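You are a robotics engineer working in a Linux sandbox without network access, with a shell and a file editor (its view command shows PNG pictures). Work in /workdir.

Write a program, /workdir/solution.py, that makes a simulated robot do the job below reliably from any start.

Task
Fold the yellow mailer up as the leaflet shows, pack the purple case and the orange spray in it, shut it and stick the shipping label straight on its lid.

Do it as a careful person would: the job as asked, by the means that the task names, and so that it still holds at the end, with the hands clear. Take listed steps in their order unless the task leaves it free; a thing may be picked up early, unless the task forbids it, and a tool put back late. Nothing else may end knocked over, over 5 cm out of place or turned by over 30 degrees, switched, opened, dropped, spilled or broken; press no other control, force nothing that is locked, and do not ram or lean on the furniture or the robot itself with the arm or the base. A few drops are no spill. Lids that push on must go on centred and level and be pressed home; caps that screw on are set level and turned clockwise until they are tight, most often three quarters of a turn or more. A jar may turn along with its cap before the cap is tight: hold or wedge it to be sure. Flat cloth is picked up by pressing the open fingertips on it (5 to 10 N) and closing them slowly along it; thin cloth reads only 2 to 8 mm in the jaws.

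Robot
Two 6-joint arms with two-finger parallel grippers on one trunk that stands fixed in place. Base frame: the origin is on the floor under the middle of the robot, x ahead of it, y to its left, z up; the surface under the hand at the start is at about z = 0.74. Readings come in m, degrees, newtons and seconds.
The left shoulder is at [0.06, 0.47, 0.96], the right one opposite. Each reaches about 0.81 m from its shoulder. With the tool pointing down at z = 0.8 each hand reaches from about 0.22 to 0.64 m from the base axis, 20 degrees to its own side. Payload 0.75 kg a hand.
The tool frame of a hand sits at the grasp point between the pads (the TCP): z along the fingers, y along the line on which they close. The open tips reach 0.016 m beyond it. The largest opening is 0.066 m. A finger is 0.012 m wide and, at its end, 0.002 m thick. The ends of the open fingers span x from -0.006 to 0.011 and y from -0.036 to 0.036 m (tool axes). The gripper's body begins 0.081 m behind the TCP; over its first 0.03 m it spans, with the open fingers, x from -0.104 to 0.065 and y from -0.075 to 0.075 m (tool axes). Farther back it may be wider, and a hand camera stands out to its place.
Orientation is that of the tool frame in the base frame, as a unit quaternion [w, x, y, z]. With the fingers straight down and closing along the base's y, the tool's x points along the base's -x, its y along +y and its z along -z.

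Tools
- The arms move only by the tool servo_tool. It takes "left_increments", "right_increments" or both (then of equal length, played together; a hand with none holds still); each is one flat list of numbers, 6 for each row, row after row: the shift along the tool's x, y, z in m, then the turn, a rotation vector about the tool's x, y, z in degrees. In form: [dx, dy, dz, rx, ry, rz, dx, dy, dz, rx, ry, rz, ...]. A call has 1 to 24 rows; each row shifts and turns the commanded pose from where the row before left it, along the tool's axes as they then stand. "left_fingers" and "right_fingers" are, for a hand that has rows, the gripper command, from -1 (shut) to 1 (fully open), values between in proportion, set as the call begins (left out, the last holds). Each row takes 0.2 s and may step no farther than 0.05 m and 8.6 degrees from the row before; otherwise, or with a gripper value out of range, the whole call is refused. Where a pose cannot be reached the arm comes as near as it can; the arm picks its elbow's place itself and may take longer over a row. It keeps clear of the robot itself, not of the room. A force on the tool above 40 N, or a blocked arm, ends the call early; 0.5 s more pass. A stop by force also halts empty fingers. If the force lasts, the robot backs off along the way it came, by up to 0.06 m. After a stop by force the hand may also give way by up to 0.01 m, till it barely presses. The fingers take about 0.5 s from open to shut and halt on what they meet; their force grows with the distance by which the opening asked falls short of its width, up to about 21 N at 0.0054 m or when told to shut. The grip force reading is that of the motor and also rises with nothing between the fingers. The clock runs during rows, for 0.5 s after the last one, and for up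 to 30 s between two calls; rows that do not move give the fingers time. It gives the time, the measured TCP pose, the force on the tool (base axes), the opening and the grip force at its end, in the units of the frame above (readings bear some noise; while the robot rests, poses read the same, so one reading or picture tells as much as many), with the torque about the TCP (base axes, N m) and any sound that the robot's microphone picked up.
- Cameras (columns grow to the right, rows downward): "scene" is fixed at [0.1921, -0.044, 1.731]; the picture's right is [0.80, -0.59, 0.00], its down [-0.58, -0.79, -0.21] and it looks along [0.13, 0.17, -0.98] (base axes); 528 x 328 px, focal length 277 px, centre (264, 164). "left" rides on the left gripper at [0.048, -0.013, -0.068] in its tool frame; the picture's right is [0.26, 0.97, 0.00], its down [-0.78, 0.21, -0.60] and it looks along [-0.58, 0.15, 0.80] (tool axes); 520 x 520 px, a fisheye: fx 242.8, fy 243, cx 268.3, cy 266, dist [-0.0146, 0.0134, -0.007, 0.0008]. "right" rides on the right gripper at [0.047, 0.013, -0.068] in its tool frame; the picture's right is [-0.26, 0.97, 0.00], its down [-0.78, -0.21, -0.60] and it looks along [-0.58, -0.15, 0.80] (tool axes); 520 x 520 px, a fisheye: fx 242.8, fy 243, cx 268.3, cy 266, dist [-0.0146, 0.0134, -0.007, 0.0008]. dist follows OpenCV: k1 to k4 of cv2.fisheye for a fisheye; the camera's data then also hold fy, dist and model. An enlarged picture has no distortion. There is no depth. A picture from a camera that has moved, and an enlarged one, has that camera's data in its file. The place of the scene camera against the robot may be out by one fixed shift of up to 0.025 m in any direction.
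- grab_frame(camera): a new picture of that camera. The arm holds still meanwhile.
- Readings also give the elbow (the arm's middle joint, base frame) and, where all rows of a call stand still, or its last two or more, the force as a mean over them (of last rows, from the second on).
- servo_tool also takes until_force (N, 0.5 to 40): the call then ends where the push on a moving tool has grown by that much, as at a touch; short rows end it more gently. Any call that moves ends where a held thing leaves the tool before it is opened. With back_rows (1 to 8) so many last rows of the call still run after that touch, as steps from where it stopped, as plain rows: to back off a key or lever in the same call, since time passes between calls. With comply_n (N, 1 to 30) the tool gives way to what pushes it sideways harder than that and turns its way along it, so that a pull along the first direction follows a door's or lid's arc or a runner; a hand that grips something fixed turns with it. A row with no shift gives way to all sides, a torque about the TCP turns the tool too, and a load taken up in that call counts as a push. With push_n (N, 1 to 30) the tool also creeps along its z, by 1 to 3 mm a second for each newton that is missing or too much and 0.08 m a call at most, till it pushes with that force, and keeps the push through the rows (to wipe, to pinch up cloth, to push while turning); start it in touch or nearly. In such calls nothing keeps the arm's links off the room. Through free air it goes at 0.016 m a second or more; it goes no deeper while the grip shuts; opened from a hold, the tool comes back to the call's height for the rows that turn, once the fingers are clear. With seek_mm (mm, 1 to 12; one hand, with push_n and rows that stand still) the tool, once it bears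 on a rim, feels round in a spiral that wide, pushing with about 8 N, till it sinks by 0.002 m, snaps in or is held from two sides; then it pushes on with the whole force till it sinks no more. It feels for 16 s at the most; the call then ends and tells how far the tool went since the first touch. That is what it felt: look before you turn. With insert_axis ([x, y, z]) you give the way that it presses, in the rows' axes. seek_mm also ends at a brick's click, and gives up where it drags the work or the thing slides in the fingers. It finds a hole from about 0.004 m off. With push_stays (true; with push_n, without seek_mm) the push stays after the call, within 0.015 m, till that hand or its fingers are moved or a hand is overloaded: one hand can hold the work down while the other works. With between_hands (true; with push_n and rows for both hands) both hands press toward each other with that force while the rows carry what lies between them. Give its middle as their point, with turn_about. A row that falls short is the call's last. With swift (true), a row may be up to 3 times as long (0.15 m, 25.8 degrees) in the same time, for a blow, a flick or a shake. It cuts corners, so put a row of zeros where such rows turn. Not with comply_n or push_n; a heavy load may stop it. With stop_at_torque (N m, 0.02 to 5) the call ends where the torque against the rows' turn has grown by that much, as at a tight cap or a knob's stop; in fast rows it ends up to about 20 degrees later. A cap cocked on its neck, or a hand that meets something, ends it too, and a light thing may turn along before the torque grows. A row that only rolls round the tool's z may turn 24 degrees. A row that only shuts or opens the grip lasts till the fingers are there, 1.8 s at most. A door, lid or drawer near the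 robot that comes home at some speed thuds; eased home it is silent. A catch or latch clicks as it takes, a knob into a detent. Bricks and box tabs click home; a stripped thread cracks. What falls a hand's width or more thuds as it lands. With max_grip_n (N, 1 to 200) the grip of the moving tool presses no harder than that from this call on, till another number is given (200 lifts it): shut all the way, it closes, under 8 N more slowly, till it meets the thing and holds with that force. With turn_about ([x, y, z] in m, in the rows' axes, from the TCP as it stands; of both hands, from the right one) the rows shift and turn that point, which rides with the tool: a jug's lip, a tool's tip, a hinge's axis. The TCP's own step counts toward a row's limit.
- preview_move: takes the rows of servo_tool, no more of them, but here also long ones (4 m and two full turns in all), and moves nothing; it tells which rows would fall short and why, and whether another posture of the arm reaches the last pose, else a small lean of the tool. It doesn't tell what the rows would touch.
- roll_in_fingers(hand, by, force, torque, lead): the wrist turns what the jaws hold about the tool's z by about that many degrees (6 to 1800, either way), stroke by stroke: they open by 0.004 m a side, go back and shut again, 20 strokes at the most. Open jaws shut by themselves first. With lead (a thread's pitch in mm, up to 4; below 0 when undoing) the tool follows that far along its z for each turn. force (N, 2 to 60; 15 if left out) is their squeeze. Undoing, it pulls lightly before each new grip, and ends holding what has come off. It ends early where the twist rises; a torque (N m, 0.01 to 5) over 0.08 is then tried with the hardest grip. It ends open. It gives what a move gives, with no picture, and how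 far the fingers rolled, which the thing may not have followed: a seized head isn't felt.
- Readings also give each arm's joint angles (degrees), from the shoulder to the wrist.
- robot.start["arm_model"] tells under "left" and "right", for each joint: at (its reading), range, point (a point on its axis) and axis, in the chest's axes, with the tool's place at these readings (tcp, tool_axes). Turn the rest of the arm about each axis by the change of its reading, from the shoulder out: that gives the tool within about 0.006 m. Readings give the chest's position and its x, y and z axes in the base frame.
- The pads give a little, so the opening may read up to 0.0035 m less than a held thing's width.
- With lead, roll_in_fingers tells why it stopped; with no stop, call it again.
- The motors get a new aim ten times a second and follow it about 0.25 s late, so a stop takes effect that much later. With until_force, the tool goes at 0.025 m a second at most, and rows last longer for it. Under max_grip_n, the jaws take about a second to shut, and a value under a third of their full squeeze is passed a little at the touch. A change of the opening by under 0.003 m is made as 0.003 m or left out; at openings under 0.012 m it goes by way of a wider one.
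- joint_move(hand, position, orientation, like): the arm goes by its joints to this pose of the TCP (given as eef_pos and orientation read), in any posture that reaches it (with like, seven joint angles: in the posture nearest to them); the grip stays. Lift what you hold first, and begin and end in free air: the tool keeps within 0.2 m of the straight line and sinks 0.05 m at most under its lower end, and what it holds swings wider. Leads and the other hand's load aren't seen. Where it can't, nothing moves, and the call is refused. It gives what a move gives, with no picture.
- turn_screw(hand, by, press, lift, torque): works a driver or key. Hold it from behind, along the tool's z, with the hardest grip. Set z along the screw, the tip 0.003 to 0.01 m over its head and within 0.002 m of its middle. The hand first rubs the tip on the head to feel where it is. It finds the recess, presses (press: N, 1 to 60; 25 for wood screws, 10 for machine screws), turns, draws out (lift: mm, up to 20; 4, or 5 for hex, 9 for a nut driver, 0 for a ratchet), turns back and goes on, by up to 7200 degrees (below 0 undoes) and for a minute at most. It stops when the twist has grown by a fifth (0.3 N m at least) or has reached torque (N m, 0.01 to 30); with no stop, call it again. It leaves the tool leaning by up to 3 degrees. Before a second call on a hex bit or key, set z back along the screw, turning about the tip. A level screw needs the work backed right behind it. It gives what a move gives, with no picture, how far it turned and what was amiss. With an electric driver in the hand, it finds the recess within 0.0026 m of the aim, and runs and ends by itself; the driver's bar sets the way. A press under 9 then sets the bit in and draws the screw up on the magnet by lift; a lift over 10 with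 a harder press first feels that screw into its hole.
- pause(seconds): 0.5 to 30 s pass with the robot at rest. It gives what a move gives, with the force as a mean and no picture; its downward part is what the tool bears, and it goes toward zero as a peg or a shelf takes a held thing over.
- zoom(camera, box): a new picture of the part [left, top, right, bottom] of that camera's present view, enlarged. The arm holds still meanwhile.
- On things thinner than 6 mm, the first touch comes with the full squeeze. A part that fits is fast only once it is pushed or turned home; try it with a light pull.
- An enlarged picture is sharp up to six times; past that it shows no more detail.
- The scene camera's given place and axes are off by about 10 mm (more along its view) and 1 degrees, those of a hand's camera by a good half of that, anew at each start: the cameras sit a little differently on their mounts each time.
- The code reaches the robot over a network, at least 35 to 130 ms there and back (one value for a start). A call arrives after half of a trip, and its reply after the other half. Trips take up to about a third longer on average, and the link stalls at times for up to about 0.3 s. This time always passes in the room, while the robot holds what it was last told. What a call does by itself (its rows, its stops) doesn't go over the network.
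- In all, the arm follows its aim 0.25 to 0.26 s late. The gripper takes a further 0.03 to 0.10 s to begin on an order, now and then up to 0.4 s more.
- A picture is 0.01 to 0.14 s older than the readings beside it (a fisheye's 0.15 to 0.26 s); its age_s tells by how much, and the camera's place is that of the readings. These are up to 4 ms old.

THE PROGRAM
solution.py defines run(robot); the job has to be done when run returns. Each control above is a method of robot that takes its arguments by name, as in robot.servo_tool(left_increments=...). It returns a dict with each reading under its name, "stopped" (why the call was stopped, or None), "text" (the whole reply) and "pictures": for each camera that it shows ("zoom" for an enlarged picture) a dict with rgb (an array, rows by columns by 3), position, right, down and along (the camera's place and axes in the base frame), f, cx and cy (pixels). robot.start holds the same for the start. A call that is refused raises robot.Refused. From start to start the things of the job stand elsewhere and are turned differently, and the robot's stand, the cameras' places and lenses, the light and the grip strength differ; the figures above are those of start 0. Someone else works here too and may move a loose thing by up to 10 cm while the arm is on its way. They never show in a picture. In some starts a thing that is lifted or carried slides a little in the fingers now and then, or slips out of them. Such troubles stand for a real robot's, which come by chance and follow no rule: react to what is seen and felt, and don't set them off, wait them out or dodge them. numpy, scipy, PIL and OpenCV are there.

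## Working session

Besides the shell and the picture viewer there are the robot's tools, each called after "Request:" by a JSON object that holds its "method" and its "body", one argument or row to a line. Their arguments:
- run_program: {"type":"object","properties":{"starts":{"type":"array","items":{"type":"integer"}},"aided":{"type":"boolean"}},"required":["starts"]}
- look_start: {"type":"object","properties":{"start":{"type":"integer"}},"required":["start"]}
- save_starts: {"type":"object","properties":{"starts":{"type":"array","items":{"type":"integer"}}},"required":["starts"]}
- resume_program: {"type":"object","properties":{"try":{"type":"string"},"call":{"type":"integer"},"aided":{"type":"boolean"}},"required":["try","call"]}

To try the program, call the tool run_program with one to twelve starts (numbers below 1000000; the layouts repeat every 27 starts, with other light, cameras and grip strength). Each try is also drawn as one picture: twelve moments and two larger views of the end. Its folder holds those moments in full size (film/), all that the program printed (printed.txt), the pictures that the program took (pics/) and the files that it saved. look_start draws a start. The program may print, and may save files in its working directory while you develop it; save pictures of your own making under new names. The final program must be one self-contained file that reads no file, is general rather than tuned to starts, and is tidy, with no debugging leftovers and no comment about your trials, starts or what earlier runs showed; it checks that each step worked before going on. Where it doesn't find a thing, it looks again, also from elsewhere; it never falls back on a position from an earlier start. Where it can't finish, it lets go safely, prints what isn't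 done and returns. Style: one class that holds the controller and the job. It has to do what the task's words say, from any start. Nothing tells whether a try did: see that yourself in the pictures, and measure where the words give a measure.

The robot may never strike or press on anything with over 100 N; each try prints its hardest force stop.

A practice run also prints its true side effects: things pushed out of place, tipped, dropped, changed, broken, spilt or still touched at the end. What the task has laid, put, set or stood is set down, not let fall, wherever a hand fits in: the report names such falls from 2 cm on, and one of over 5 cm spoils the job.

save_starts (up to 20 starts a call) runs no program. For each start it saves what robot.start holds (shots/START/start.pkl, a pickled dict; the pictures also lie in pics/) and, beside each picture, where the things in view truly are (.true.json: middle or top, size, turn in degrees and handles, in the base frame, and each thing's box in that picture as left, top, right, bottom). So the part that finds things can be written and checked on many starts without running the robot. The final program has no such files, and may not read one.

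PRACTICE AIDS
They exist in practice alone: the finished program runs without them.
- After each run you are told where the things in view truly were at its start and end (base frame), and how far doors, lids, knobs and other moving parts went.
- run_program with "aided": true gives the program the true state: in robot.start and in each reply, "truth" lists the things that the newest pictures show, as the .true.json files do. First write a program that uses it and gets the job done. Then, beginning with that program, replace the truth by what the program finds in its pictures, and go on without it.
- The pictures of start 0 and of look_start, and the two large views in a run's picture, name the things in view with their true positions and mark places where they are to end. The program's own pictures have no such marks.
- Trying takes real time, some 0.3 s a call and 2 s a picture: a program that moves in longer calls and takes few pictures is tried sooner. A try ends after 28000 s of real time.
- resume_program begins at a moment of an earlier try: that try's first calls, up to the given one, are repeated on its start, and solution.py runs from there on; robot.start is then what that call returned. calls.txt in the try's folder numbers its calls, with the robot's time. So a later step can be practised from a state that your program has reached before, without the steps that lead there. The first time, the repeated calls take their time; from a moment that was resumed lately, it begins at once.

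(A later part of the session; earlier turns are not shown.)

Request:
{"method": "resume_program", "body": {
  "try": "042_start0",
  "call": 33,
  "aided": true
}}

```text
start 0: the program ran to its end; ended at 297 s after 82 calls; force stops 0; side effects: order box is still touched; order box left inner is still touched; picture: runs/043_start0/film.png
truly, at the start (base frame, m): yellow mailer middle [0.3, 0.076, 0.749], turned -90.0 degrees; purple case middle [0.306, 0.376, 0.759], turned -174.0 degrees; yellow mailer inside top [0.304, 0.076, 0.751], turned -90.0 degrees; orange spray middle [0.539, 0.348, 0.765], turned -96.0 degrees; shipping label middle [0.41, -0.236, 0.823], turned -90.0 degrees; yellow mailer right back ear middle [0.389, -0.035, 0.749], turned to 0.0 degrees (shut 90.0, open 0.0); yellow mailer right outer wall middle [0.3, -0.044, 0.749], turned to 0.0 degrees (shut 90.0, open 0.0); yellow mailer right wall top middle [0.3, -0.079, 0.749], turned to -0.0 degrees (shut 90.0, open 0.0); yellow mailer right inner wall middle [0.3, -0.113, 0.749], turned to -0.0 degrees (shut 90.0, open 0.0); yellow mailer back wall middle [0.391, 0.076, 0.749], turned to -0.0 degrees (shut 90.0, open 0.0); packing board middle [0.392, 0.076, 0.744], turned -90.0 degrees; yellow mailer right lid wing middle [0.48, -0.024, 0.749], turned to 0.0 degrees (shut 90.0, open 0.0); yellow mailer right front ear middle [0.211, -0.035, 0.749], turned to -0.0 degrees (shut 90.0, open 0.0); yellow mailer lid middle [0.479, 0.076, 0.749], turned to 0.0 degrees (shut 90.0, open 0.0); yellow mailer front wall middle [0.21, 0.076, 0.749], turned to 0.0 degrees (shut 90.0, open 0.0); label feeder middle [0.453, -0.236, 0.785], turned -90.0 degrees
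truly, at the end (base frame, m): yellow mailer middle [0.392, 0.095, 0.749], turned -92.0 degrees; purple case middle [0.306, 0.376, 0.759], turned -174.0 degrees; yellow mailer inside top [0.396, 0.095, 0.751], turned -92.0 degrees; orange spray middle [0.54, 0.349, 0.765], turned -96.0 degrees; shipping label middle [0.41, -0.236, 0.823], turned -90.0 degrees; yellow mailer left inner wall middle [0.394, 0.162, 0.792], turned to 95.1 degrees (shut 90.0, open 0.0); yellow mailer left outer wall middle [0.395, 0.184, 0.781], turned to 88.6 degrees (shut 90.0, open 0.0); yellow mailer left wall top middle [0.395, 0.182, 0.815], turned to 50.9 degrees (shut 90.0, open 0.0); yellow mailer left front ear middle [0.359, 0.181, 0.782], turned to 89.3 degrees (shut 90.0, open 0.0); yellow mailer left back ear middle [0.434, 0.179, 0.784], turned to 89.1 degrees (shut 90.0, open 0.0); packing board middle [0.392, 0.076, 0.744], turned -90.0 degrees; yellow mailer right outer wall middle [0.389, -0.025, 0.75], turned to 0.3 degrees (shut 90.0, open 0.0); yellow mailer right front ear middle [0.324, -0.014, 0.779], turned to -8.7 degrees (shut 90.0, open 0.0); yellow mailer front wall middle [0.331, 0.097, 0.781], turned to 84.9 degrees (shut 90.0, open 0.0); yellow mailer right wall top middle [0.388, -0.06, 0.75], turned to 0.8 degrees (shut 90.0, open 0.0); yellow mailer right back ear middle [0.464, -0.016, 0.777], turned to -21.8 degrees (shut 90.0, open 0.0)
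truly, parts that move: yellow mailer right back ear turns from 90 (shut) to 0 (open) degrees: 0 at the start, -44.3 to 0 on the way, -21.8 at the end; yellow mailer right outer wall turns from 90 (shut) to 0 (open) degrees: 0 at the start, -0.1 to 2.1 on the way, 0.3 at the end; yellow mailer right wall top turns from 90 (shut) to 0 (open) degrees: -0 at the start, -0 to 1.8 on the way, 0.8 at the end; yellow mailer right inner wall turns from 90 (shut) to 0 (open) degrees: -0 at the start, -0 to -0 on the way, -0 at the end; yellow mailer back wall turns from 90 (shut) to 0 (open) degrees: -0 at the start, -0 to 152.1 on the way, 76.6 at the end; yellow mailer right lid wing turns from 90 (shut) to 0 (open) degrees: 0 at the start, -0.1 to 0 on the way, -0.1 at the end; yellow mailer right front ear turns from 90 (shut) to 0 (open) degrees: -0 at the start, -58.3 to 1.9 on the way, -8.7 at the end; yellow mailer lid turns from 90 (shut) to 0 (open) degrees: 0 at the start, -48.4 to 5.1 on the way, -21.9 at the end
21.9 lid=-21.5? B=76.7 Rt=1.7 F=87.1 Rfe=-28.8 Lfe=81.9
91 H l err[ 3.9 -2.7  8.5] F[-17   9  24] op30.7 r err[ 4.9 11.6 17.2] F[ 0  0 13] op50.5 M [92 20] 0.0 0 Lbe=77.1 Rbe=-21.8 lid=-21.5? B=76.7 F=87.1 Rfe=-28.8 Lfe=81.9
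92 at r err[-2.   0.3 -0.1] F[-7 -7  6] op65.7 M [93 19] 0.0 0 Lbe=77.1 Rbe=-21.8? lid=-21.5? B=76.7 F=87.3 Rfe=-28.8 Lfe=81.9
93 grip r err[-0.2  1.7 -1. ] F[-4 -3  5] op2.3 M [92 18] -1.0 0 Lbe=77.1 Rbe=-21.8? lid=-21.5? B=76.7 F=86.2 Lfe=81.9
94 roll l err[ 5.7 -5.3  8.6] F[-8  4 18] op30.7 r err[ 1.8 -0.9 -2.6] F[-12 -24  -6] op2.0 M [93 50] -1.0 51 Lbe=77.1 Rbe=-21.8? lid=-21.5? B=69.6 Lo=51.1 Lt=2.1 F=86.6 Lfe=84.1
96 back l err[ 6.6 -5.6  8.5] F[-6  4 17] op30.7 r err[1.2 2.5 1.6] F[ 9 12 -2] op2.0 M [93 29] -1.0 31 Lbe=77.1 Rbe=-21.8? lid=-21.5? B=74.4 Lo=30.9 Lt=1.9 F=85.8 Lfe=81.4
97 free l err[-0.5 -2.7 -1. ] F[-2 -1 -7] op30.0 M [93 29] -1.0 31 Lbe=77.1? Rbe=-21.8 lid=-21.5? B=74.6 Lo=30.9? F=86.2 Lfe=81.4
98 back l err[-0.2 -1.8  0.4] F[ 0 -1 -7] op30.0 r err[0.  2.  2.1] F[2 2 4] op2.0 M [92 18] -2.0 1 Lbe=77.1? Rbe=-21.8 lid=-21.5? B=76.8 Lo=26.0 F=87.1 Rfe=1.9 Lfe=81.4?
102 H l err[ 1.3 -1.8  1.6] F[ 2  0 -5] op30.0 r err[4.1 4.2 7.9] F[-4 -8 10] op16.2 M [92 18] -2.0 0 Lbe=77.1? Rbe=-21.8 lid=-21.9? B=76.8 Lo=25.9? F=87.3 Rfe=-8.7 Lfe=81.4?
103 under l err[-0.4 -1.9  1.2] F[-8  0  4] op0.0 M [92 18] -2.0 0 Lbe=77.1? Rbe=-21.8 lid=-21.9? B=76.8 Lo=25.9 F=87.3 Rfe=-8.7 Lfe=81.4?
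105 up l err[ 0.9  3.2 -0.8] F[-8  6  2] op0.0 M [92 19] -2.0 0 Lbe=88.9 Rbe=-21.8 lid=-21.9? B=76.6 Lo=87.8 Lt=6.7 Li=6.0 F=85.0 Rfe=-8.7 Lfe=89.2
106 bend l err[2.  4.3 0.1] F[-9  8  1] op0.0 M [92 19] -2.0 0 Lbe=91.8 Rbe=-21.8 lid=-21.9? B=76.6 Lo=90.6 Lt=23.3 Li=13.2 F=85.0 Rfe=-8.7 Lfe=93.0
110 bend l err[2.6 0.8 2.2] F[-2  4  7] op47.9 M [92 19] -2.0 0 Lbe=97.7 Rbe=-21.8 lid=-21.9? B=77.3 Lo=90.4 Lt=65.3 Li=21.2 F=84.9 Rfe=-8.7 Lfe=90.2
111 down l err[ 2.3 -0.1  2. ] F[-9  6  4] op48.2 M [92 19] -2.0 0 Lbe=93.2 Rbe=-21.8 lid=-21.9? B=77.9 Lo=90.0 Lt=54.3 Li=80.8 F=84.9 Rfe=-8.7 Lfe=89.6
114 close l err[ 1.8 -0.3  1.5] F[  9 -10   0] op38.6 M [92 19] -2.0 0 Lbe=89.1 Rbe=-21.8 lid=-21.9? B=77.9 Lo=88.5 Lt=51.9 Li=91.7 F=84.9 Rfe=-8.7 Lfe=89.3
115 STOP l err[ 0.8 -2.1  2.4] F[-4  2  0] op38.0 r err[4.6 6.  7.7] F[1 0 1] op16.2 M [92 19] -2.0 0 Lbe=89.1 Rbe=-21.8 lid=-21.9? B=77.9 Lo=88.6 Lt=50.9 Li=95.1 F=84.9 Rfe=-8.7 Lfe=89.3
STOP stopped in row 1 (left hand): the held thing left the tool; the commanded pose is now the measured one
ERR stop
```

```bash
cd /workdir; wc -l kin.py lib3.py e.py geo.py vis.py; ls runs | tail -3
```

```text
   44 kin.py
  170 lib3.py
  135 e.py
   95 geo.py
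   60 vis.py
  504 total
041_start0
042_start0
043_start0
```

```bash
cd /workdir; cat lib3.py; cat e.py
```

```text
import json, pickle, os, sys
sys.path.insert(0,'/workdir'); import geo
np.set_printoptions(precision=4,suppress=True,linewidth=200)
TIP=np.array([0,0,.017])
def aim(az,pitch,roll=0): return rz(az)@ry(pitch)@rx(roll)@R0
def down(az,tx=0,ty=0):
    "mount toward az; fingers point down and by tx, ty degrees toward +x, +y"
    return rot([ty,-tx,0])@aim(az,90)
def sind(a): return np.sin(np.radians(a))
def cosd(a): return np.cos(np.radians(a))
class C:
    def __init__(s,robot,cal='/workdir/cal0.pkl',resume=None):
        s.slack=0; s.robot=robot; s.r=robot.start; s.log=[]; s.n=0; s.cal=pickle.load(open(cal,'rb')); s.dry=type(robot).__name__=='Dry'
        s.qc={h:ik(h,*s.read(h),joints(s.r,h)) for h in SH}; s.op={h:.066 for h in SH}
        s.qd=dict(s.qc); s.dir={h:np.zeros(6) for h in SH}; s.trim={h:(np.array([[.17,0,0,0,0],[.9,.07,-.22,-.14,0],[.38,.03,0,-.1,0],[.2,0,-.3,-.2,0],[.12,.2,.12,-.5,0],[.2,0,.25,0,0]]),np.array([np.diag(np.square(v)) for v in [[.07,0,.07,0,.1],[.2,.03,.25,.04,.1],[.12,.03,.15,.08,.1],[.1,.1,.3,.3,.1],[.08,.1,.12,.2,.1],[.1,0,.3,0,.1]]])) for h in SH}
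        s.M0=np.array([.3,.076] if resume else [t for t in s.r['truth'] if t['name']=='yellow mailer'][0]['centre'][:2]); s.M=s.M0.copy(); s.yaw=0; s.A={}; s.ims=[]; s.seen={}; s.bM=s.M.copy(); s.byaw=0; s.things={t['name']:t for t in s.r['truth']}
        s.old={l['n']:l for l in pickle.load(open(f'/workdir/runs/{resume[0]}/log.pkl','rb')) if l['n']<=resume[1]} if resume else {}
        if resume: s.M0=s.old[1]['state'][5].copy()
    def replay(s):
        "calls that were made in the earlier try are not made again"
        if s.n+1 not in s.old: return False
        l=s.old[s.n+1]; s.n+=1; s.r=l['r']; s.log.append(l); s.live=[]
        s.qc,s.qd,s.dir,s.trim,s.op,s.M,s.yaw,s.A,s.bM,s.byaw,s.things=[dict(v) if isinstance(v,dict) else v for v in l['state']]
        return True
    def state(s): return (dict(s.qc),dict(s.qd),dict(s.dir),dict(s.trim),dict(s.op),s.M,s.yaw,dict(s.A),s.bM,s.byaw,dict(s.things))
    def anchor(s): s.bM=s.M.copy(); s.byaw=s.yaw
    def at(s,P,R,y=0,*k,x=3.5):
        "box millimetres (z over the board) -> waypoint; y = offset of the touching point along the tool's y"
        Z=rz(s.byaw); R=Z@R; return (np.array([*s.bM,.748])+Z@np.array(P,float)*1e-3-R@[x*1e-3,y*1e-3,0],R,*k)
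    def on(s,k,P,**A):
        "flat millimetres on panel k -> box millimetres"
        R,t=geo.frames((0,0),0,{**s.A,**A})[k]; return R@np.array(P,float)+(t-[0,0,.748])*1e3
    def read(s,h): return np.array(s.r[h+'_eef_pos']),qmat(s.r[h+'_orientation'])
    def true(s,h,q):
        a=s.cal[h]; p,R=fk(h,q+a[0]); B=rot(a[2,3:]); R=B@R
        return SH[h]+B@(p-SH[h])+a[2,:3]*1e-3+R@TIP,R
    def solve(s,h,p,R,near):
        a=s.cal[h]; B=rot(a[2,3:]); q=ik(h,SH[h]+B.T@(p-R@TIP-a[2,:3]*1e-3-SH[h]),B.T@R,near+a[0])
        if q is not None and s.slack: q=ik(h,SH[h]+B.T@(p-R@TIP-a[2,:3]*1e-3-SH[h]),B.T@R); q[5]=a[0][5]+np.clip((q[5]-a[0][5]-s.slack+180)%360-180+s.slack,-170,170)
        if q is None or (q-a[0]<LO+2).any() or (q-a[0]>HI-2).any(): raise RuntimeError(f'unreachable {h} {p} {q}')
        return q-a[0]
    def q(s,h): return ik(h,*s.read(h),joints(s.r,h))
    def now(s,h): return s.true(h,s.q(h))
    def want(s,h): return s.true(h,s.qd[h])
    def feat(s,h,q,d):
        g=grav(h,q)-[0,6.5,3.6,0,0,0]; return np.c_[d,d*np.where([0,1,1,0,0,0],g,abs(g)),np.ones(6),g,np.ones(6)]
    def lead(s,h,q,d): return (s.feat(h,q,d)*s.trim[h][0]).sum(1)*(not s.dry)
    def learn(s,h,moved):
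        W,P=s.trim[h]; W=W.copy(); P=P.copy(); q=s.q(h); F=s.feat(h,q,s.dir[h]); keep=np.exp(-moved/25)
        for j in range(6):
            A=np.diag([1,1,1,1,keep]); W[j]=A@W[j]; P[j]=A@P[j]@A; P[j][4,4]+=(1-keep**2)*.15**2+.03**2
            if abs(s.dir[h][j])<1: continue
            k=P[j]@F[j]/(F[j]@P[j]@F[j]+[.13,.15,.18,.4,.2,.4][j]**2); W[j]+=k*np.clip(s.qc[h][j]-q[j]-F[j]@W[j],-.8,.8); P[j]-=np.outer(k,F[j]@P[j])
        s.trim[h]=(W,P)
    def plan(s,h,way,step,ang):
        p,R=s.want(h); q=s.qd[h]; out=[]
        for el in way:
            if len(el)==3:
                near=q if el[2] is None else np.array([0,0,90,*el[2]]); g=s.solve(h,np.array(el[0],float),el[1],near); q0=q
                path=[fk(h,q0+(g-q0)*t) for t in np.linspace(0,1,21)]
                n=int(np.ceil(20*max(max(np.linalg.norm(a[0]-b[0])/step,np.linalg.norm(rvec(a[1].T@b[1]))/ang) for a,b in zip(path,path[1:]))))
                n=max(n,int(abs(g-q0).max()/10)+1)
                out+=[q0+(g-q0)*i/n for i in range(1,n+1)]; q=g; p,R=s.true(h,q); continue
            P,Q=el
            P=p if P is None else np.array(P,float); Q=R if Q is None else Q
            w=rvec(R.T@Q); n=int(max(1,np.ceil(np.linalg.norm(P-p)/step-1e-6),np.ceil(np.linalg.norm(w)/ang-1e-6)))
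            for i in range(1,n+1): q=s.solve(h,p+(P-p)*i/n,R@rot(w*i/n),q); out.append(q)
            p,R=P,Q
        return out
    def hands(s,q): return {h:geo.hand(h,*s.true(h,q[h]),s.op[h],q[h]) for h in SH}
    def check(s,Q,A):
        out={}; n=len(next(iter(Q.values()))); A0=dict(s.A)
        for i in range(n):
            a={**A0,**{k:A0.get(k,0)+(v-A0.get(k,0))*(i+1)/n for k,v in A.items() if k!='dM'}}
            for k,v in geo.clear(s.hands({**s.qd,**{h:v[i] for h,v in Q.items()}}),geo.frames(s.M+np.array(A.get('dM',(0,0)))*1e-3*(i+1)/n,s.yaw,a),geo.room(s.M0),.006,s.things).items(): k=(k[0],k[1].rstrip('+-'),k[2]); out[k]=min(v,out.get(k,1))
        s.A.update(A); s.M=s.M+np.array(s.A.pop('dM',(0,0)))*1e-3; dq={h:np.abs(np.diff([s.qd[h]]+v,axis=0)).max() for h,v in Q.items()}
        print(s.n+1,'J',{h[0]:np.round(v[-1]).astype(int).tolist() for h,v in Q.items()},*[f'dq{h[0]}={v:.0f}' for h,v in dq.items() if v>11],'|',' '.join(f'{k[0]}.{k[1]}/{k[2]}={v*1e3:.0f}' for k,v in out.items() if k not in s.seen or v<s.seen[k]-.002)); s.seen=out
    def touch(s,h,way,k,lo=0,hi=180,op=None):
        "dev: angle to which each waypoint pushes panel k, and where it touches"
        if not s.dry: return
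        o=[]
        for w in way:
            P=geo.hand(h,w[0],w[1],s.op[h] if op is None else op*1e-3); G=np.vstack(list(P.values())); tag='-'
            for a in np.arange(hi,lo-1,-2):
                R,t=geo.frames(s.M,s.yaw,{**s.A,k:a})[k]; L=(G-t)@R; m=(abs(L[:,2])<.004)
                if m.any():
                    d=geo.polysdf(geo.PAN[k][3],L[m]); i=d.argmin()
                    if d[i]<.0005: tag=f"{a:.0f}({abs(L[m][i,0])*1e3:.0f},{abs(L[m][i,1])*1e3:.0f})"; break
            o.append(tag)
        print('   touch',k,*o)
    def snap(s):
        if s.dry and s.n not in s.old: s.ims.append(geo.draw(s.hands(s.qd),geo.frames(s.M,s.yaw,s.A),geo.room(s.M0),np.array([s.M[0]+.05,s.M[1],.85])))
    def go(s,left=None,right=None,step=.025,ang=6,lf=None,rf=None,free=False,A={},**kw):
        q0=dict(s.qd)
        if s.replay():
            while not s.log[-1].get('end',True): s.replay()
            return s.r
        Q={h:s.plan(h,w,step,ang) for h,w in(('left',left),('right',right)) if w}
        n=max(len(v) for v in Q.values())
        for v in Q.values(): v+=[v[-1]]*(n-len(v))
        for h,f in(('left',lf),('right',rf)):
            if f is not None: s.op[h]=f*1e-3
        if s.dry: s.check(Q,A)
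        rows={h:[] for h in Q}
        for i in range(n):
            qc={}
            for h,v in Q.items():
                s.dir[h]=np.clip(s.dir[h]+(v[i]-s.qd[h])/.15,-1,1); s.qd[h]=v[i]; qc[h]=v[i]+s.lead(h,v[i],s.dir[h])
            def row(h,a,b): p,R=fk(h,a); P,W=fk(h,b); return np.r_[R.T@(P-p),rvec(R.T@W)]
            k=max(int(max(np.linalg.norm(r[:3])/.048,np.linalg.norm(r[3:])/8.4))+1 for r in[row(h,s.qc[h],qc[h]) for h in Q])
            for h in Q:
                v=np.linspace(s.qc[h],qc[h],k+1); rows[h]+=[row(h,a,b) for a,b in zip(v,v[1:])]; s.qc[h]=qc[h]
        n=len(rows[h])
        for i in range(0,n,24):
            a={h+'_increments':np.ravel(v[i:i+24]).tolist() for h,v in rows.items()}
            if lf is not None: a['left_fingers']=lf/33-1
            if rf is not None: a['right_fingers']=rf/33-1
            s.r=s.robot.servo_tool(**a,**kw); s.note(end=i+24>=n)
            for l in s.r['text'].split('\n'):
                if 'out of reach' in l: print(s.n,l); raise RuntimeError('clipped')
            if s.r['stopped']: s.show('STOP'); print('STOP',s.r['stopped']); raise RuntimeError('stop')
        for h in Q:
            if free is True or (free and h in free): s.learn(h,abs(s.qd[h]-q0[h]).max())
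        s.log[-1]['state']=s.state()
        return s.r
    def note(s,**extra):
        s.n+=1
        if not s.dry:
            s.live=[geo.NAMES.get(t['name'].replace('yellow mailer ','')) for t in s.r.get('truth',[])]
            for t in s.r.get('truth',[]):
                n=t['name'].replace('yellow mailer ','')
                if n in geo.NAMES: s.A[geo.NAMES[n]]=t['now']
                elif n=='yellow mailer': s.M=np.array(t['centre'][:2]); s.yaw=(t['yaw']+180)%180-90; s.tilt=t['tilt']
                s.things[n]=t
            T={geo.NAMES.get(t['name'].replace('yellow mailer ','')):t for t in s.r.get('truth',[])}; Z=rz(s.yaw).T
            def ang(k):
                a=Z@T[k]['axis']*(1 if k[0]=='L' else -1); return np.degrees(np.arctan2(a[2]*(-1 if k[1]=='f' else 1),a[0]))%360
            for k,ks in(('F',('Lfe','Rfe')),('B',('Lbe','Rbe'))):
                for j in ks:
                    if k not in T and j in T: s.A[k]=(ang(j)+90)%360-90; s.live.append(k)
            for j in('Lw','Rw'):
                if 'B' not in s.live and j in T and 'lid' in T: s.A['B']=(ang(j)-s.A['lid']+90)%360-90; s.live.append('B')
            if 'B' not in s.live and 'lid' in T:
                d=Z@(np.array(T['lid']['centre'])-T['lid']['pivot']); s.A['B']=(np.degrees(np.arctan2(d[2],d[0]))-s.A['lid']+90)%360-90; s.live.append('B')
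        s.log.append(dict(n=s.n,state=s.state(),r={k:v for k,v in s.r.items() if k!="pictures"},**extra))
    def show(s,tag='',hands='lr'):
        if s.dry or s.n in s.old: return
        o=f'{s.n} {tag}'
        for h in SH:
            if h[0] in hands:
                p,R=s.now(h); q,Q=s.want(h); o+=f' {h[0]} err{np.round((p-q)*1e3,1)} F{np.round(s.r[h+"_ft_force"]).astype(int)} op{s.r[h+"_opening"]*1e3:.1f}'
        print(o,'M',np.round((s.M-s.M0)*1e3).astype(int),s.yaw,getattr(s,'tilt',0),' '.join(f"{k}={v:.1f}"+'?'*(k not in s.live) for k,v in s.A.items() if abs(v)>1.5),*[l for l in s.r['text'].split('\n') if 'sound' in l or 'click' in l or 'hear' in l])
        if abs(s.yaw-s.byaw)>getattr(s,'guard',99): raise RuntimeError('yawed')
    def wait(s,t):
        if not s.replay(): s.r=s.robot.pause(seconds=t); s.note()
    def pic(s,cam,box=None):
        if s.replay(): return s.log[-1].get('pic')
        s.r=s.robot.grab_frame(camera=cam) if box is None else s.robot.zoom(camera=cam,box=box) 
        pic=s.r['pictures'][cam if box is None else 'zoom']
        if 'left_eef_pos' not in s.r: s.r={**s.log[-1]['r'],**s.r} if s.log else {**s.robot.start,**s.r}
        s.note(pic=pic,cam=cam); return pic
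    def save(s):
        pickle.dump(s.log,open('log.pkl','wb'))
        if s.ims: geo.cv2.imwrite('/workdir/tmp/a.png',np.vstack(s.ims)[...,::-1])
def run(robot):
    c=C(robot,resume=globals().get('RESUME'))
    try: main(c)
    except (RuntimeError,robot.Refused) as e: print('ERR',e)
    finally: c.save()
BOX=[190,110,370,250]
RESUME=('042_start0',33)
def push(c):
    at=c.at; L=aim(-60,75,0); Q=aim(70,52,0)
    c.go(left=[at((138,122,60),L,0,(0,30,0),x=9)],right=[((.3,-.15,.98),DOWN),at((138,-122,60),Q,0,(0,0,0),x=9)],rf=0,lf=0,free=True)
    c.go(left=[at((138,122,8),L,x=9)],right=[at((138,-122,8),Q,x=9)],step=.01,free=True)
    c.go(left=[at((138,122,-4),L,x=9)],right=[at((138,-122,-4),Q,x=9)],step=.004)
    c.go(left=[at((201,122,-4),L,x=9)],right=[at((201,-122,-4),Q,x=9)],step=.006,A=dict(dM=(46,0))); c.show("drag")
    c.go(left=[at((195,124,40),L,x=9)],right=[at((195,-124,40),Q,x=9)],step=.01); c.anchor()
def chain(c,a,r,x0=59,h=33,y=52,dx=0,p=0,az=-90,roll=None): return c.at((x0+dx+r*cosd(a),y,1.5+r*sind(a)),ry(-(a if roll is None else roll))@aim(az,p,-90),h)
def prefold(c):
    at=c.at; H=down(180,-3,5); W=aim(-70,40,-90)
    c.go(left=[at((285,100,50),W,33,(-60,40,0))],right=[at((-97,-22,70),H,0,(0,40,-110))],lf=66,free=True)
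    c.go(left=[at((285,90,8),W,33)],right=[at((-97,-22,14),H)],step=.015,free=True)
    c.go(left=[at((285,85,-5),W,33)],right=[at((-97,-22,-5),H)],step=.004); c.show()
    c.go(left=[at((285,59,-5),W,33)],step=.005); c.show('in','l')
    low=chain(c,8,338,-59,y=56,p=30,az=-80)
    c.go(left=[at((285,58,8),W,33),low,chain(c,20,326,-59,p=15)],step=.008,A=dict(pitch=11,F=11,B=8,lid=6)); c.show('lift','l')
    arc=lambda b: chain(c,b,322,-59,p=max(0,30-b)*1.5,roll=b+5)
    c.go(left=[arc(b) for b in np.linspace(30,80,8)],step=.025,A=dict(pitch=70,F=70,B=11,lid=8)); c.show('pre','l')
    c.wait(6); c.go(left=[arc(b) for b in(70,60,50,40)],step=.025,A=dict(pitch=38,F=38,B=2,lid=0)); c.show('pre','l')
    c.go(right=[at((-100,-22,40),H),at((-110,-60,110),H)]); c.show('up','l')
    c.go(left=[arc(b) for b in(30,20)]+[chain(c,10,326,-59,y=56,p=30,az=-80)],step=.025,A=dict(pitch=9)); c.show('pre','l')
def back1(c):
    at=c.at; H=down(180,0,5)
    c.go(right=[at((-42,-22,75),H),at((-42,-22,15),H)],step=.015); c.show('up')
    c.go(right=[at((-42,-22,-5),H)],step=.005,A=dict(pitch=0,B=15)); c.show('H'); c.anchor()
    c.go(left=[chain(c,b,205,p=max(0,45-b),roll=min(b,85)) for b in np.linspace(25,108,10)],A=dict(B=100,lid=8)); c.show('fold','l')
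    c.go(left=[chain(c,b,205) for b in(85,70,55)]+[chain(c,45,205,h=0)],A=dict(B=45,lid=0)); c.show('back','l')
    c.go(left=[chain(c,45,205,h=0,y=160),chain(c,60,230,h=0,y=170,roll=45)],right=[at((-42,-22,60),H)]); c.show('free','l')
def shift(c):
    at=c.at; c.anchor(); G=aim(82,47); P=down(180,15)
    c.go(right=[at((-27,-135,70),G,0,(60,20,-60))],rf=50,free=True)
    c.go(left=[at((0,150,170),P,0,(0,60,150)),at((10,0,100),P),at((25,0,30),P)],free=True)
    c.go(left=[at((35,0,6),P,x=9)],step=.008,free=True)
    dx=385-c.bM[0]*1e3; c.bM=c.bM+[dx*1e-3,0]; c.byaw=0
    c.go(left=[at((61,0,6),P,x=9)],step=.008,A=dict(dM=(dx,0))); c.show('shift','l')
    c.go(left=[at((30,0,30),P),at((10,60,150),P)]); c.anchor()
def press(c,way,f,y,A):
    for k in range(10):
        p,R=c.now('left'); x,_,z=rz(-c.byaw)@(p+R@[.0035,y*1e-3,0]-[*c.bM,.748])*1e3
        a=np.degrees(np.arctan2(z-1.5,f*x-59))+(3 if f<0 else 5)
        if not c.dry and c.n not in c.old: print('  ang',round(a,1),'r',round(np.hypot(z-1.5,f*x-59)))
        if a>156: break
        c.go(left=[way(min(a+14,168))],step=.004,A=A); c.wait(2); c.show('press','l')
    c.wait(6); c.show('held','l')
def front(c):
    at=c.at; c.anchor(); G=aim(84,48); op=66; f0=c.A['F']; R=down(77,20)
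    def pad(f,gap=0):
        l=np.interp(f,[f0-8,75],[28,12]); r=51
        if f<110: x,z=-59-63.2*cosd(f)-4-gap+l*sind(20),1.5+63.2*sind(f)-l*cosd(20)
        else: x,z=-59-r*cosd(f)-2.5*sind(f),1.5+r*sind(f)-2.5*cosd(f)
        return at((x,-30,z),R,op/2)
    c.go(right=[at((27,-122,25),G)],left=[(*at((-110,40,130),down(77,15),op/2),(0,50,-160))],rf=40,lf=op,free=True,ang=8)
    c.go(right=[at((27,-122,-12),G)],left=[at((-128,-35,60),down(77,15),op/2),pad(f0-8,2)],step=.01,free='left'); c.show('H')
    c.go(left=[pad(f) for f in np.linspace(f0-6,70,9)],step=.008,A=dict(F=70)); c.show('fold','l')
    c.go(left=[pad(f) for f in np.linspace(77,108,6)],A=dict(F=108)); c.show('fold','l')
    c.go(left=[pad(f) for f in np.linspace(114,150,6)],A=dict(F=142)); c.show('fold','l')
    press(c,pad,-1,op/2,dict(F=157,Lfe=-50,Rfe=-50))
    c.go(left=[pad(f) for f in(155,140,125,110,95,85,78)],A=dict(F=92,Lfe=-27,Rfe=-27)); c.show('back','l')
    c.go(left=[at((-85,-35,110),down(77,15),op/2)]); c.show('free','l')
def back2(c):
    at=c.at; G=aim(82,47)
    def arc(b,gap=0,y=0):
        k=[40,65,85,110,125,140]; r,az,p,d,Y=[np.interp(b,k,v) for v in([192,188,170,130,100,54],[-82,-108,-122,-122,-118,-108],[8,4,8,28,44,66],[15,8,5,4.5,4.5,4.5],[56,52,46,35,25,15])]; d+=gap
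        return at((59+r*cosd(b)+d*sind(b),y or Y,1.5+r*sind(b)-d*cosd(b)),aim(az,p,np.interp(b,[65,105],[-50,-90])))
    c.go(right=[at((27,-122,25),G),at((-27,-135,25),G)],left=[(*at((0,150,190),down(-90)),(0,50,20)),(*arc(40,10,190),None),arc(38,15,110)],free=True,lf=0,rf=50,ang=8)
    c.go(right=[at((-27,-135,-12),G)],left=[arc(38,15)],step=.01,free='left'); c.show('H'); c.anchor()
    c.go(left=[arc(b) for b in np.linspace(40,80,6)],A=dict(B=78)); c.show('fold','l')
    c.go(left=[arc(b) for b in np.linspace(85,125,9)],A=dict(B=120)); c.show('fold','l')
    c.go(left=[arc(b) for b in np.linspace(129,150,6)],A=dict(B=142)); c.show('fold','l')
    press(c,arc,1,0,dict(B=155,lid=-6,Lbe=-40,Rbe=-40))
    def off(b):
        az,p,y,r=[np.interp(b,[90,120,145],v) for v in([-128,-120,-108],[22,40,66],[56,35,15],[80,70,54])]
        return at((59+r*cosd(b)+4.5*sind(b),y,1.5+r*sind(b)-4.5*cosd(b)),aim(az,p,-90))
    c.go(left=[off(b) for b in np.linspace(155,95,7)],A=dict(B=96,lid=0,Lbe=-27,Rbe=-27)); c.show('back','l')
    c.go(left=[off(78),at((110,110,120),aim(-120,25,-70)),at((100,170,170),aim(-100,20,-40))],A=dict(B=92)); c.show('free','l')
def lean(c):
    at=c.at; c.anchor(); B,L=c.A['B'],c.A['lid']
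    def tuck(l,y=50):
        b=np.interp(l,[-75,-25,L],[94,97,B]); t=max(0,-l*.2); return at(c.on('tuck',(264,y,0),B=b,lid=l,tuck=t),ry(-(b+l+t))@aim(-90,0,-90))
    c.go(left=[tuck(L,150),tuck(L)],lf=44,free=True); c.show('at','l'); c.go(left=[tuck(L)],lf=0)
    c.go(left=[tuck(l) for l in np.linspace(-8,-35,4)],A=dict(B=96,lid=-35,tuck=7)); c.show('lean','l')
    c.go(left=[tuck(l) for l in np.linspace(-43,-75,5)],A=dict(B=94,lid=-75,tuck=15)); c.show('lean','l'); c.snap(); c.wait(4)
    c.go(left=[tuck(l) for l in np.linspace(-68,-38,4)],A=dict(B=92,lid=-38,tuck=0)); c.show('back','l'); c.go(left=[tuck(-38)],lf=44)
    c.go(left=[tuck(-38,150),(*at((110,190,120),aim(-100,45)),None)]); c.show('free','l'); c.pic('scene',BOX)
def earway(c,s,f,u,v,d,p=52,w=15,roll=-45):
    th=min(c.A['F' if f<0 else 'B'],92)
    return c.at((f*(59+w*cosd(th)-u*sind(th)),s*(85+v),1.5+w*sind(th)+u*cosd(th)),aim(s*(-90+f*d),p,s*(roll if f<0 else np.interp(v,[-14,31],[-35,0]))))
EAR=[(-45,36,-15,45),(-20,42,-15,48),(12,43,-12,52),(28,31,-5,52),(34,8,8,52),(33,-14,18,52),(29,-30,24,52)]
def ears(c,s=1):
    at=c.at; c.anchor(); h='left' if s>0 else 'right'; n='L' if s>0 else 'R'
    for f in(1,-1):
        k=n+('fe' if f<0 else 'be'); W=[earway(c,s,f,*e) for e in EAR]; W0=earway(c,s,f,-48,70,-15,45,w=45)
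        if f<0: c.go(left=[at((-30,185,60),aim(-90,52,-45)),at((-100,180,50),aim(-80,52,-45))],free=True)
        c.go(**{h:[W0,W[0]]},step=.015,free=True,lf=0); c.touch(h,W,k,-40)
        c.go(**{h:W[1:5]},step=.008,A={k:80}); c.show(k,h[0])
        c.go(**{h:W[5:]},step=.008,A={k:135}); c.show(k,h[0]); c.snap(); c.wait(6)
        c.go(**{h:[earway(c,s,f,34,0,15),earway(c,s,f,34,25,5),earway(c,s,f,40,70,0,w=45)]},step=.012,A={k:80}); c.show(k,h[0])
def roll1(c):
    at=c.at; c.anchor(); H=aim(-90,55); F=min(92,c.A['F']); e=0
    def ear(r,d=0,p=32):
        R=rx(-r)@ry(F-90)@aim(90+e*.6,p-r*.25); return at(c.on('Rfe',(-92,-115,0),rollL=r,Rfe=e)-R[:,2]*d,R)
    c.go(left=[at((-12,160,80),H),at((-12,141,20),H)],lf=30,free=True)
    c.go(left=[at((-12,141,-2),H)],step=.005); c.show('H')
    c.go(right=[at((-27,-150,50),aim(82,47)),at((-40,-180,95),aim(85,40)),ear(0,45),ear(0)],rf=66,free=True); c.show('at','r')
    c.go(right=[ear(0)],rf=0,A=dict(Rfe=0)); c.show('grip','r')
    c.go(right=[ear(r) for r in np.linspace(5,52,10)],A=dict(rollL=52,Lo=52)); c.show('roll'); c.snap(); c.wait(6)
    c.go(right=[ear(r) for r in np.linspace(47,30,4)],A=dict(rollL=30,Lo=30)); c.show('back')
    c.go(left=[at((-12,175,50),H),at((-12,250,100),H)]); c.show('free','l')
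    c.go(right=[ear(r) for r in np.linspace(25,0,6)],A=dict(rollL=0,Lo=26)); c.show('back')
    c.go(right=[ear(0)],rf=30); G=aim(86,60); c.anchor()
    c.go(right=[ear(0,45),at((-30,-150,110),aim(85,45)),at((-12,-70,90),G)],free=True); c.go(right=[at((-12,-61,22),G)],rf=16,free=True)
    c.go(right=[at((-12,-61,-4),G)],step=.005); c.show('H'); c.snap()
def side(f,r,s=1): return np.array([88+r*cosd(f),1.5+r*sind(f)])
def over(c):
    at=c.at; c.anchor(); X=-8; R=lambda p:aim(-90,p,90)
    def end(f,p,gap=0,l=24):
        y,z=side(f,134)-l*np.array([cosd(p),sind(p)])-(13+gap)*np.array([-sind(p),cosd(p)]); return at((X,y,z),R(p))
    f0=c.A['Lo']; c.slack=150
    if f0<20: raise RuntimeError('low')
    c.go(left=[(*at((X,245,75),R(40)),(-60,40,150)),end(f0,38,2,-4),end(f0,38,2,14)],lf=0,free=True); c.show('under','l'); c.snap()
    c.go(left=[end(f,np.interp(f,[30,90],[38,62]),0,np.interp(f,[25,45],[14,24])) for f in np.linspace(f0,92,9)],step=.015,A=dict(Lo=90,Lfe=90,Lbe=90)); c.show('up','l')
    def bend(a,op=0,r=42): return at((X,86-r*sind(a)+3*cosd(a),66+r*cosd(a)+3*sind(a)),R(np.interp(a,[0,50],[62,70])),OS*op/2)
    c.go(left=[bend(a) for a in(10,20,30,40)],step=.015,A=dict(Lt=20,Li=20)); c.show('bend','l')
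    for op in(16,32,48): c.go(left=[bend(40,op)],lf=op)
    c.go(left=[bend(a,48) for a in(50,60,70,80,90)],step=.015,A=dict(Lt=45,Li=45)); c.show('bend','l'); c.snap()
    c.go(left=[at((X,92,36),R(78),-OS*24),at((X,92,24),R(84),-OS*24)],step=.008,A=dict(Lt=68,Li=68)); c.show('down','l'); c.pic('right')
    for op in(38,28,19,12):
        c.go(left=[at((X,91,24),R(84),-OS*op/2)]); c.go(left=[at((X,91,24),R(84),-OS*op/2)],lf=op); c.show('close','l')
    c.go(left=[at((X,84.5,24),R(84))],lf=0,A=dict(Lt=90,Li=90)); c.show('pinch','l'); c.snap(); c.pic('right')
    c.go(left=[at((X,84.5,24),R(84))],lf=24); c.show('open','l'); c.pic('right')
OS=1
def main(c):
    c.guard=5
    push(c); prefold(c); back1(c); shift(c); front(c); back2(c); lean(c); ears(c); roll1(c); over(c)
```

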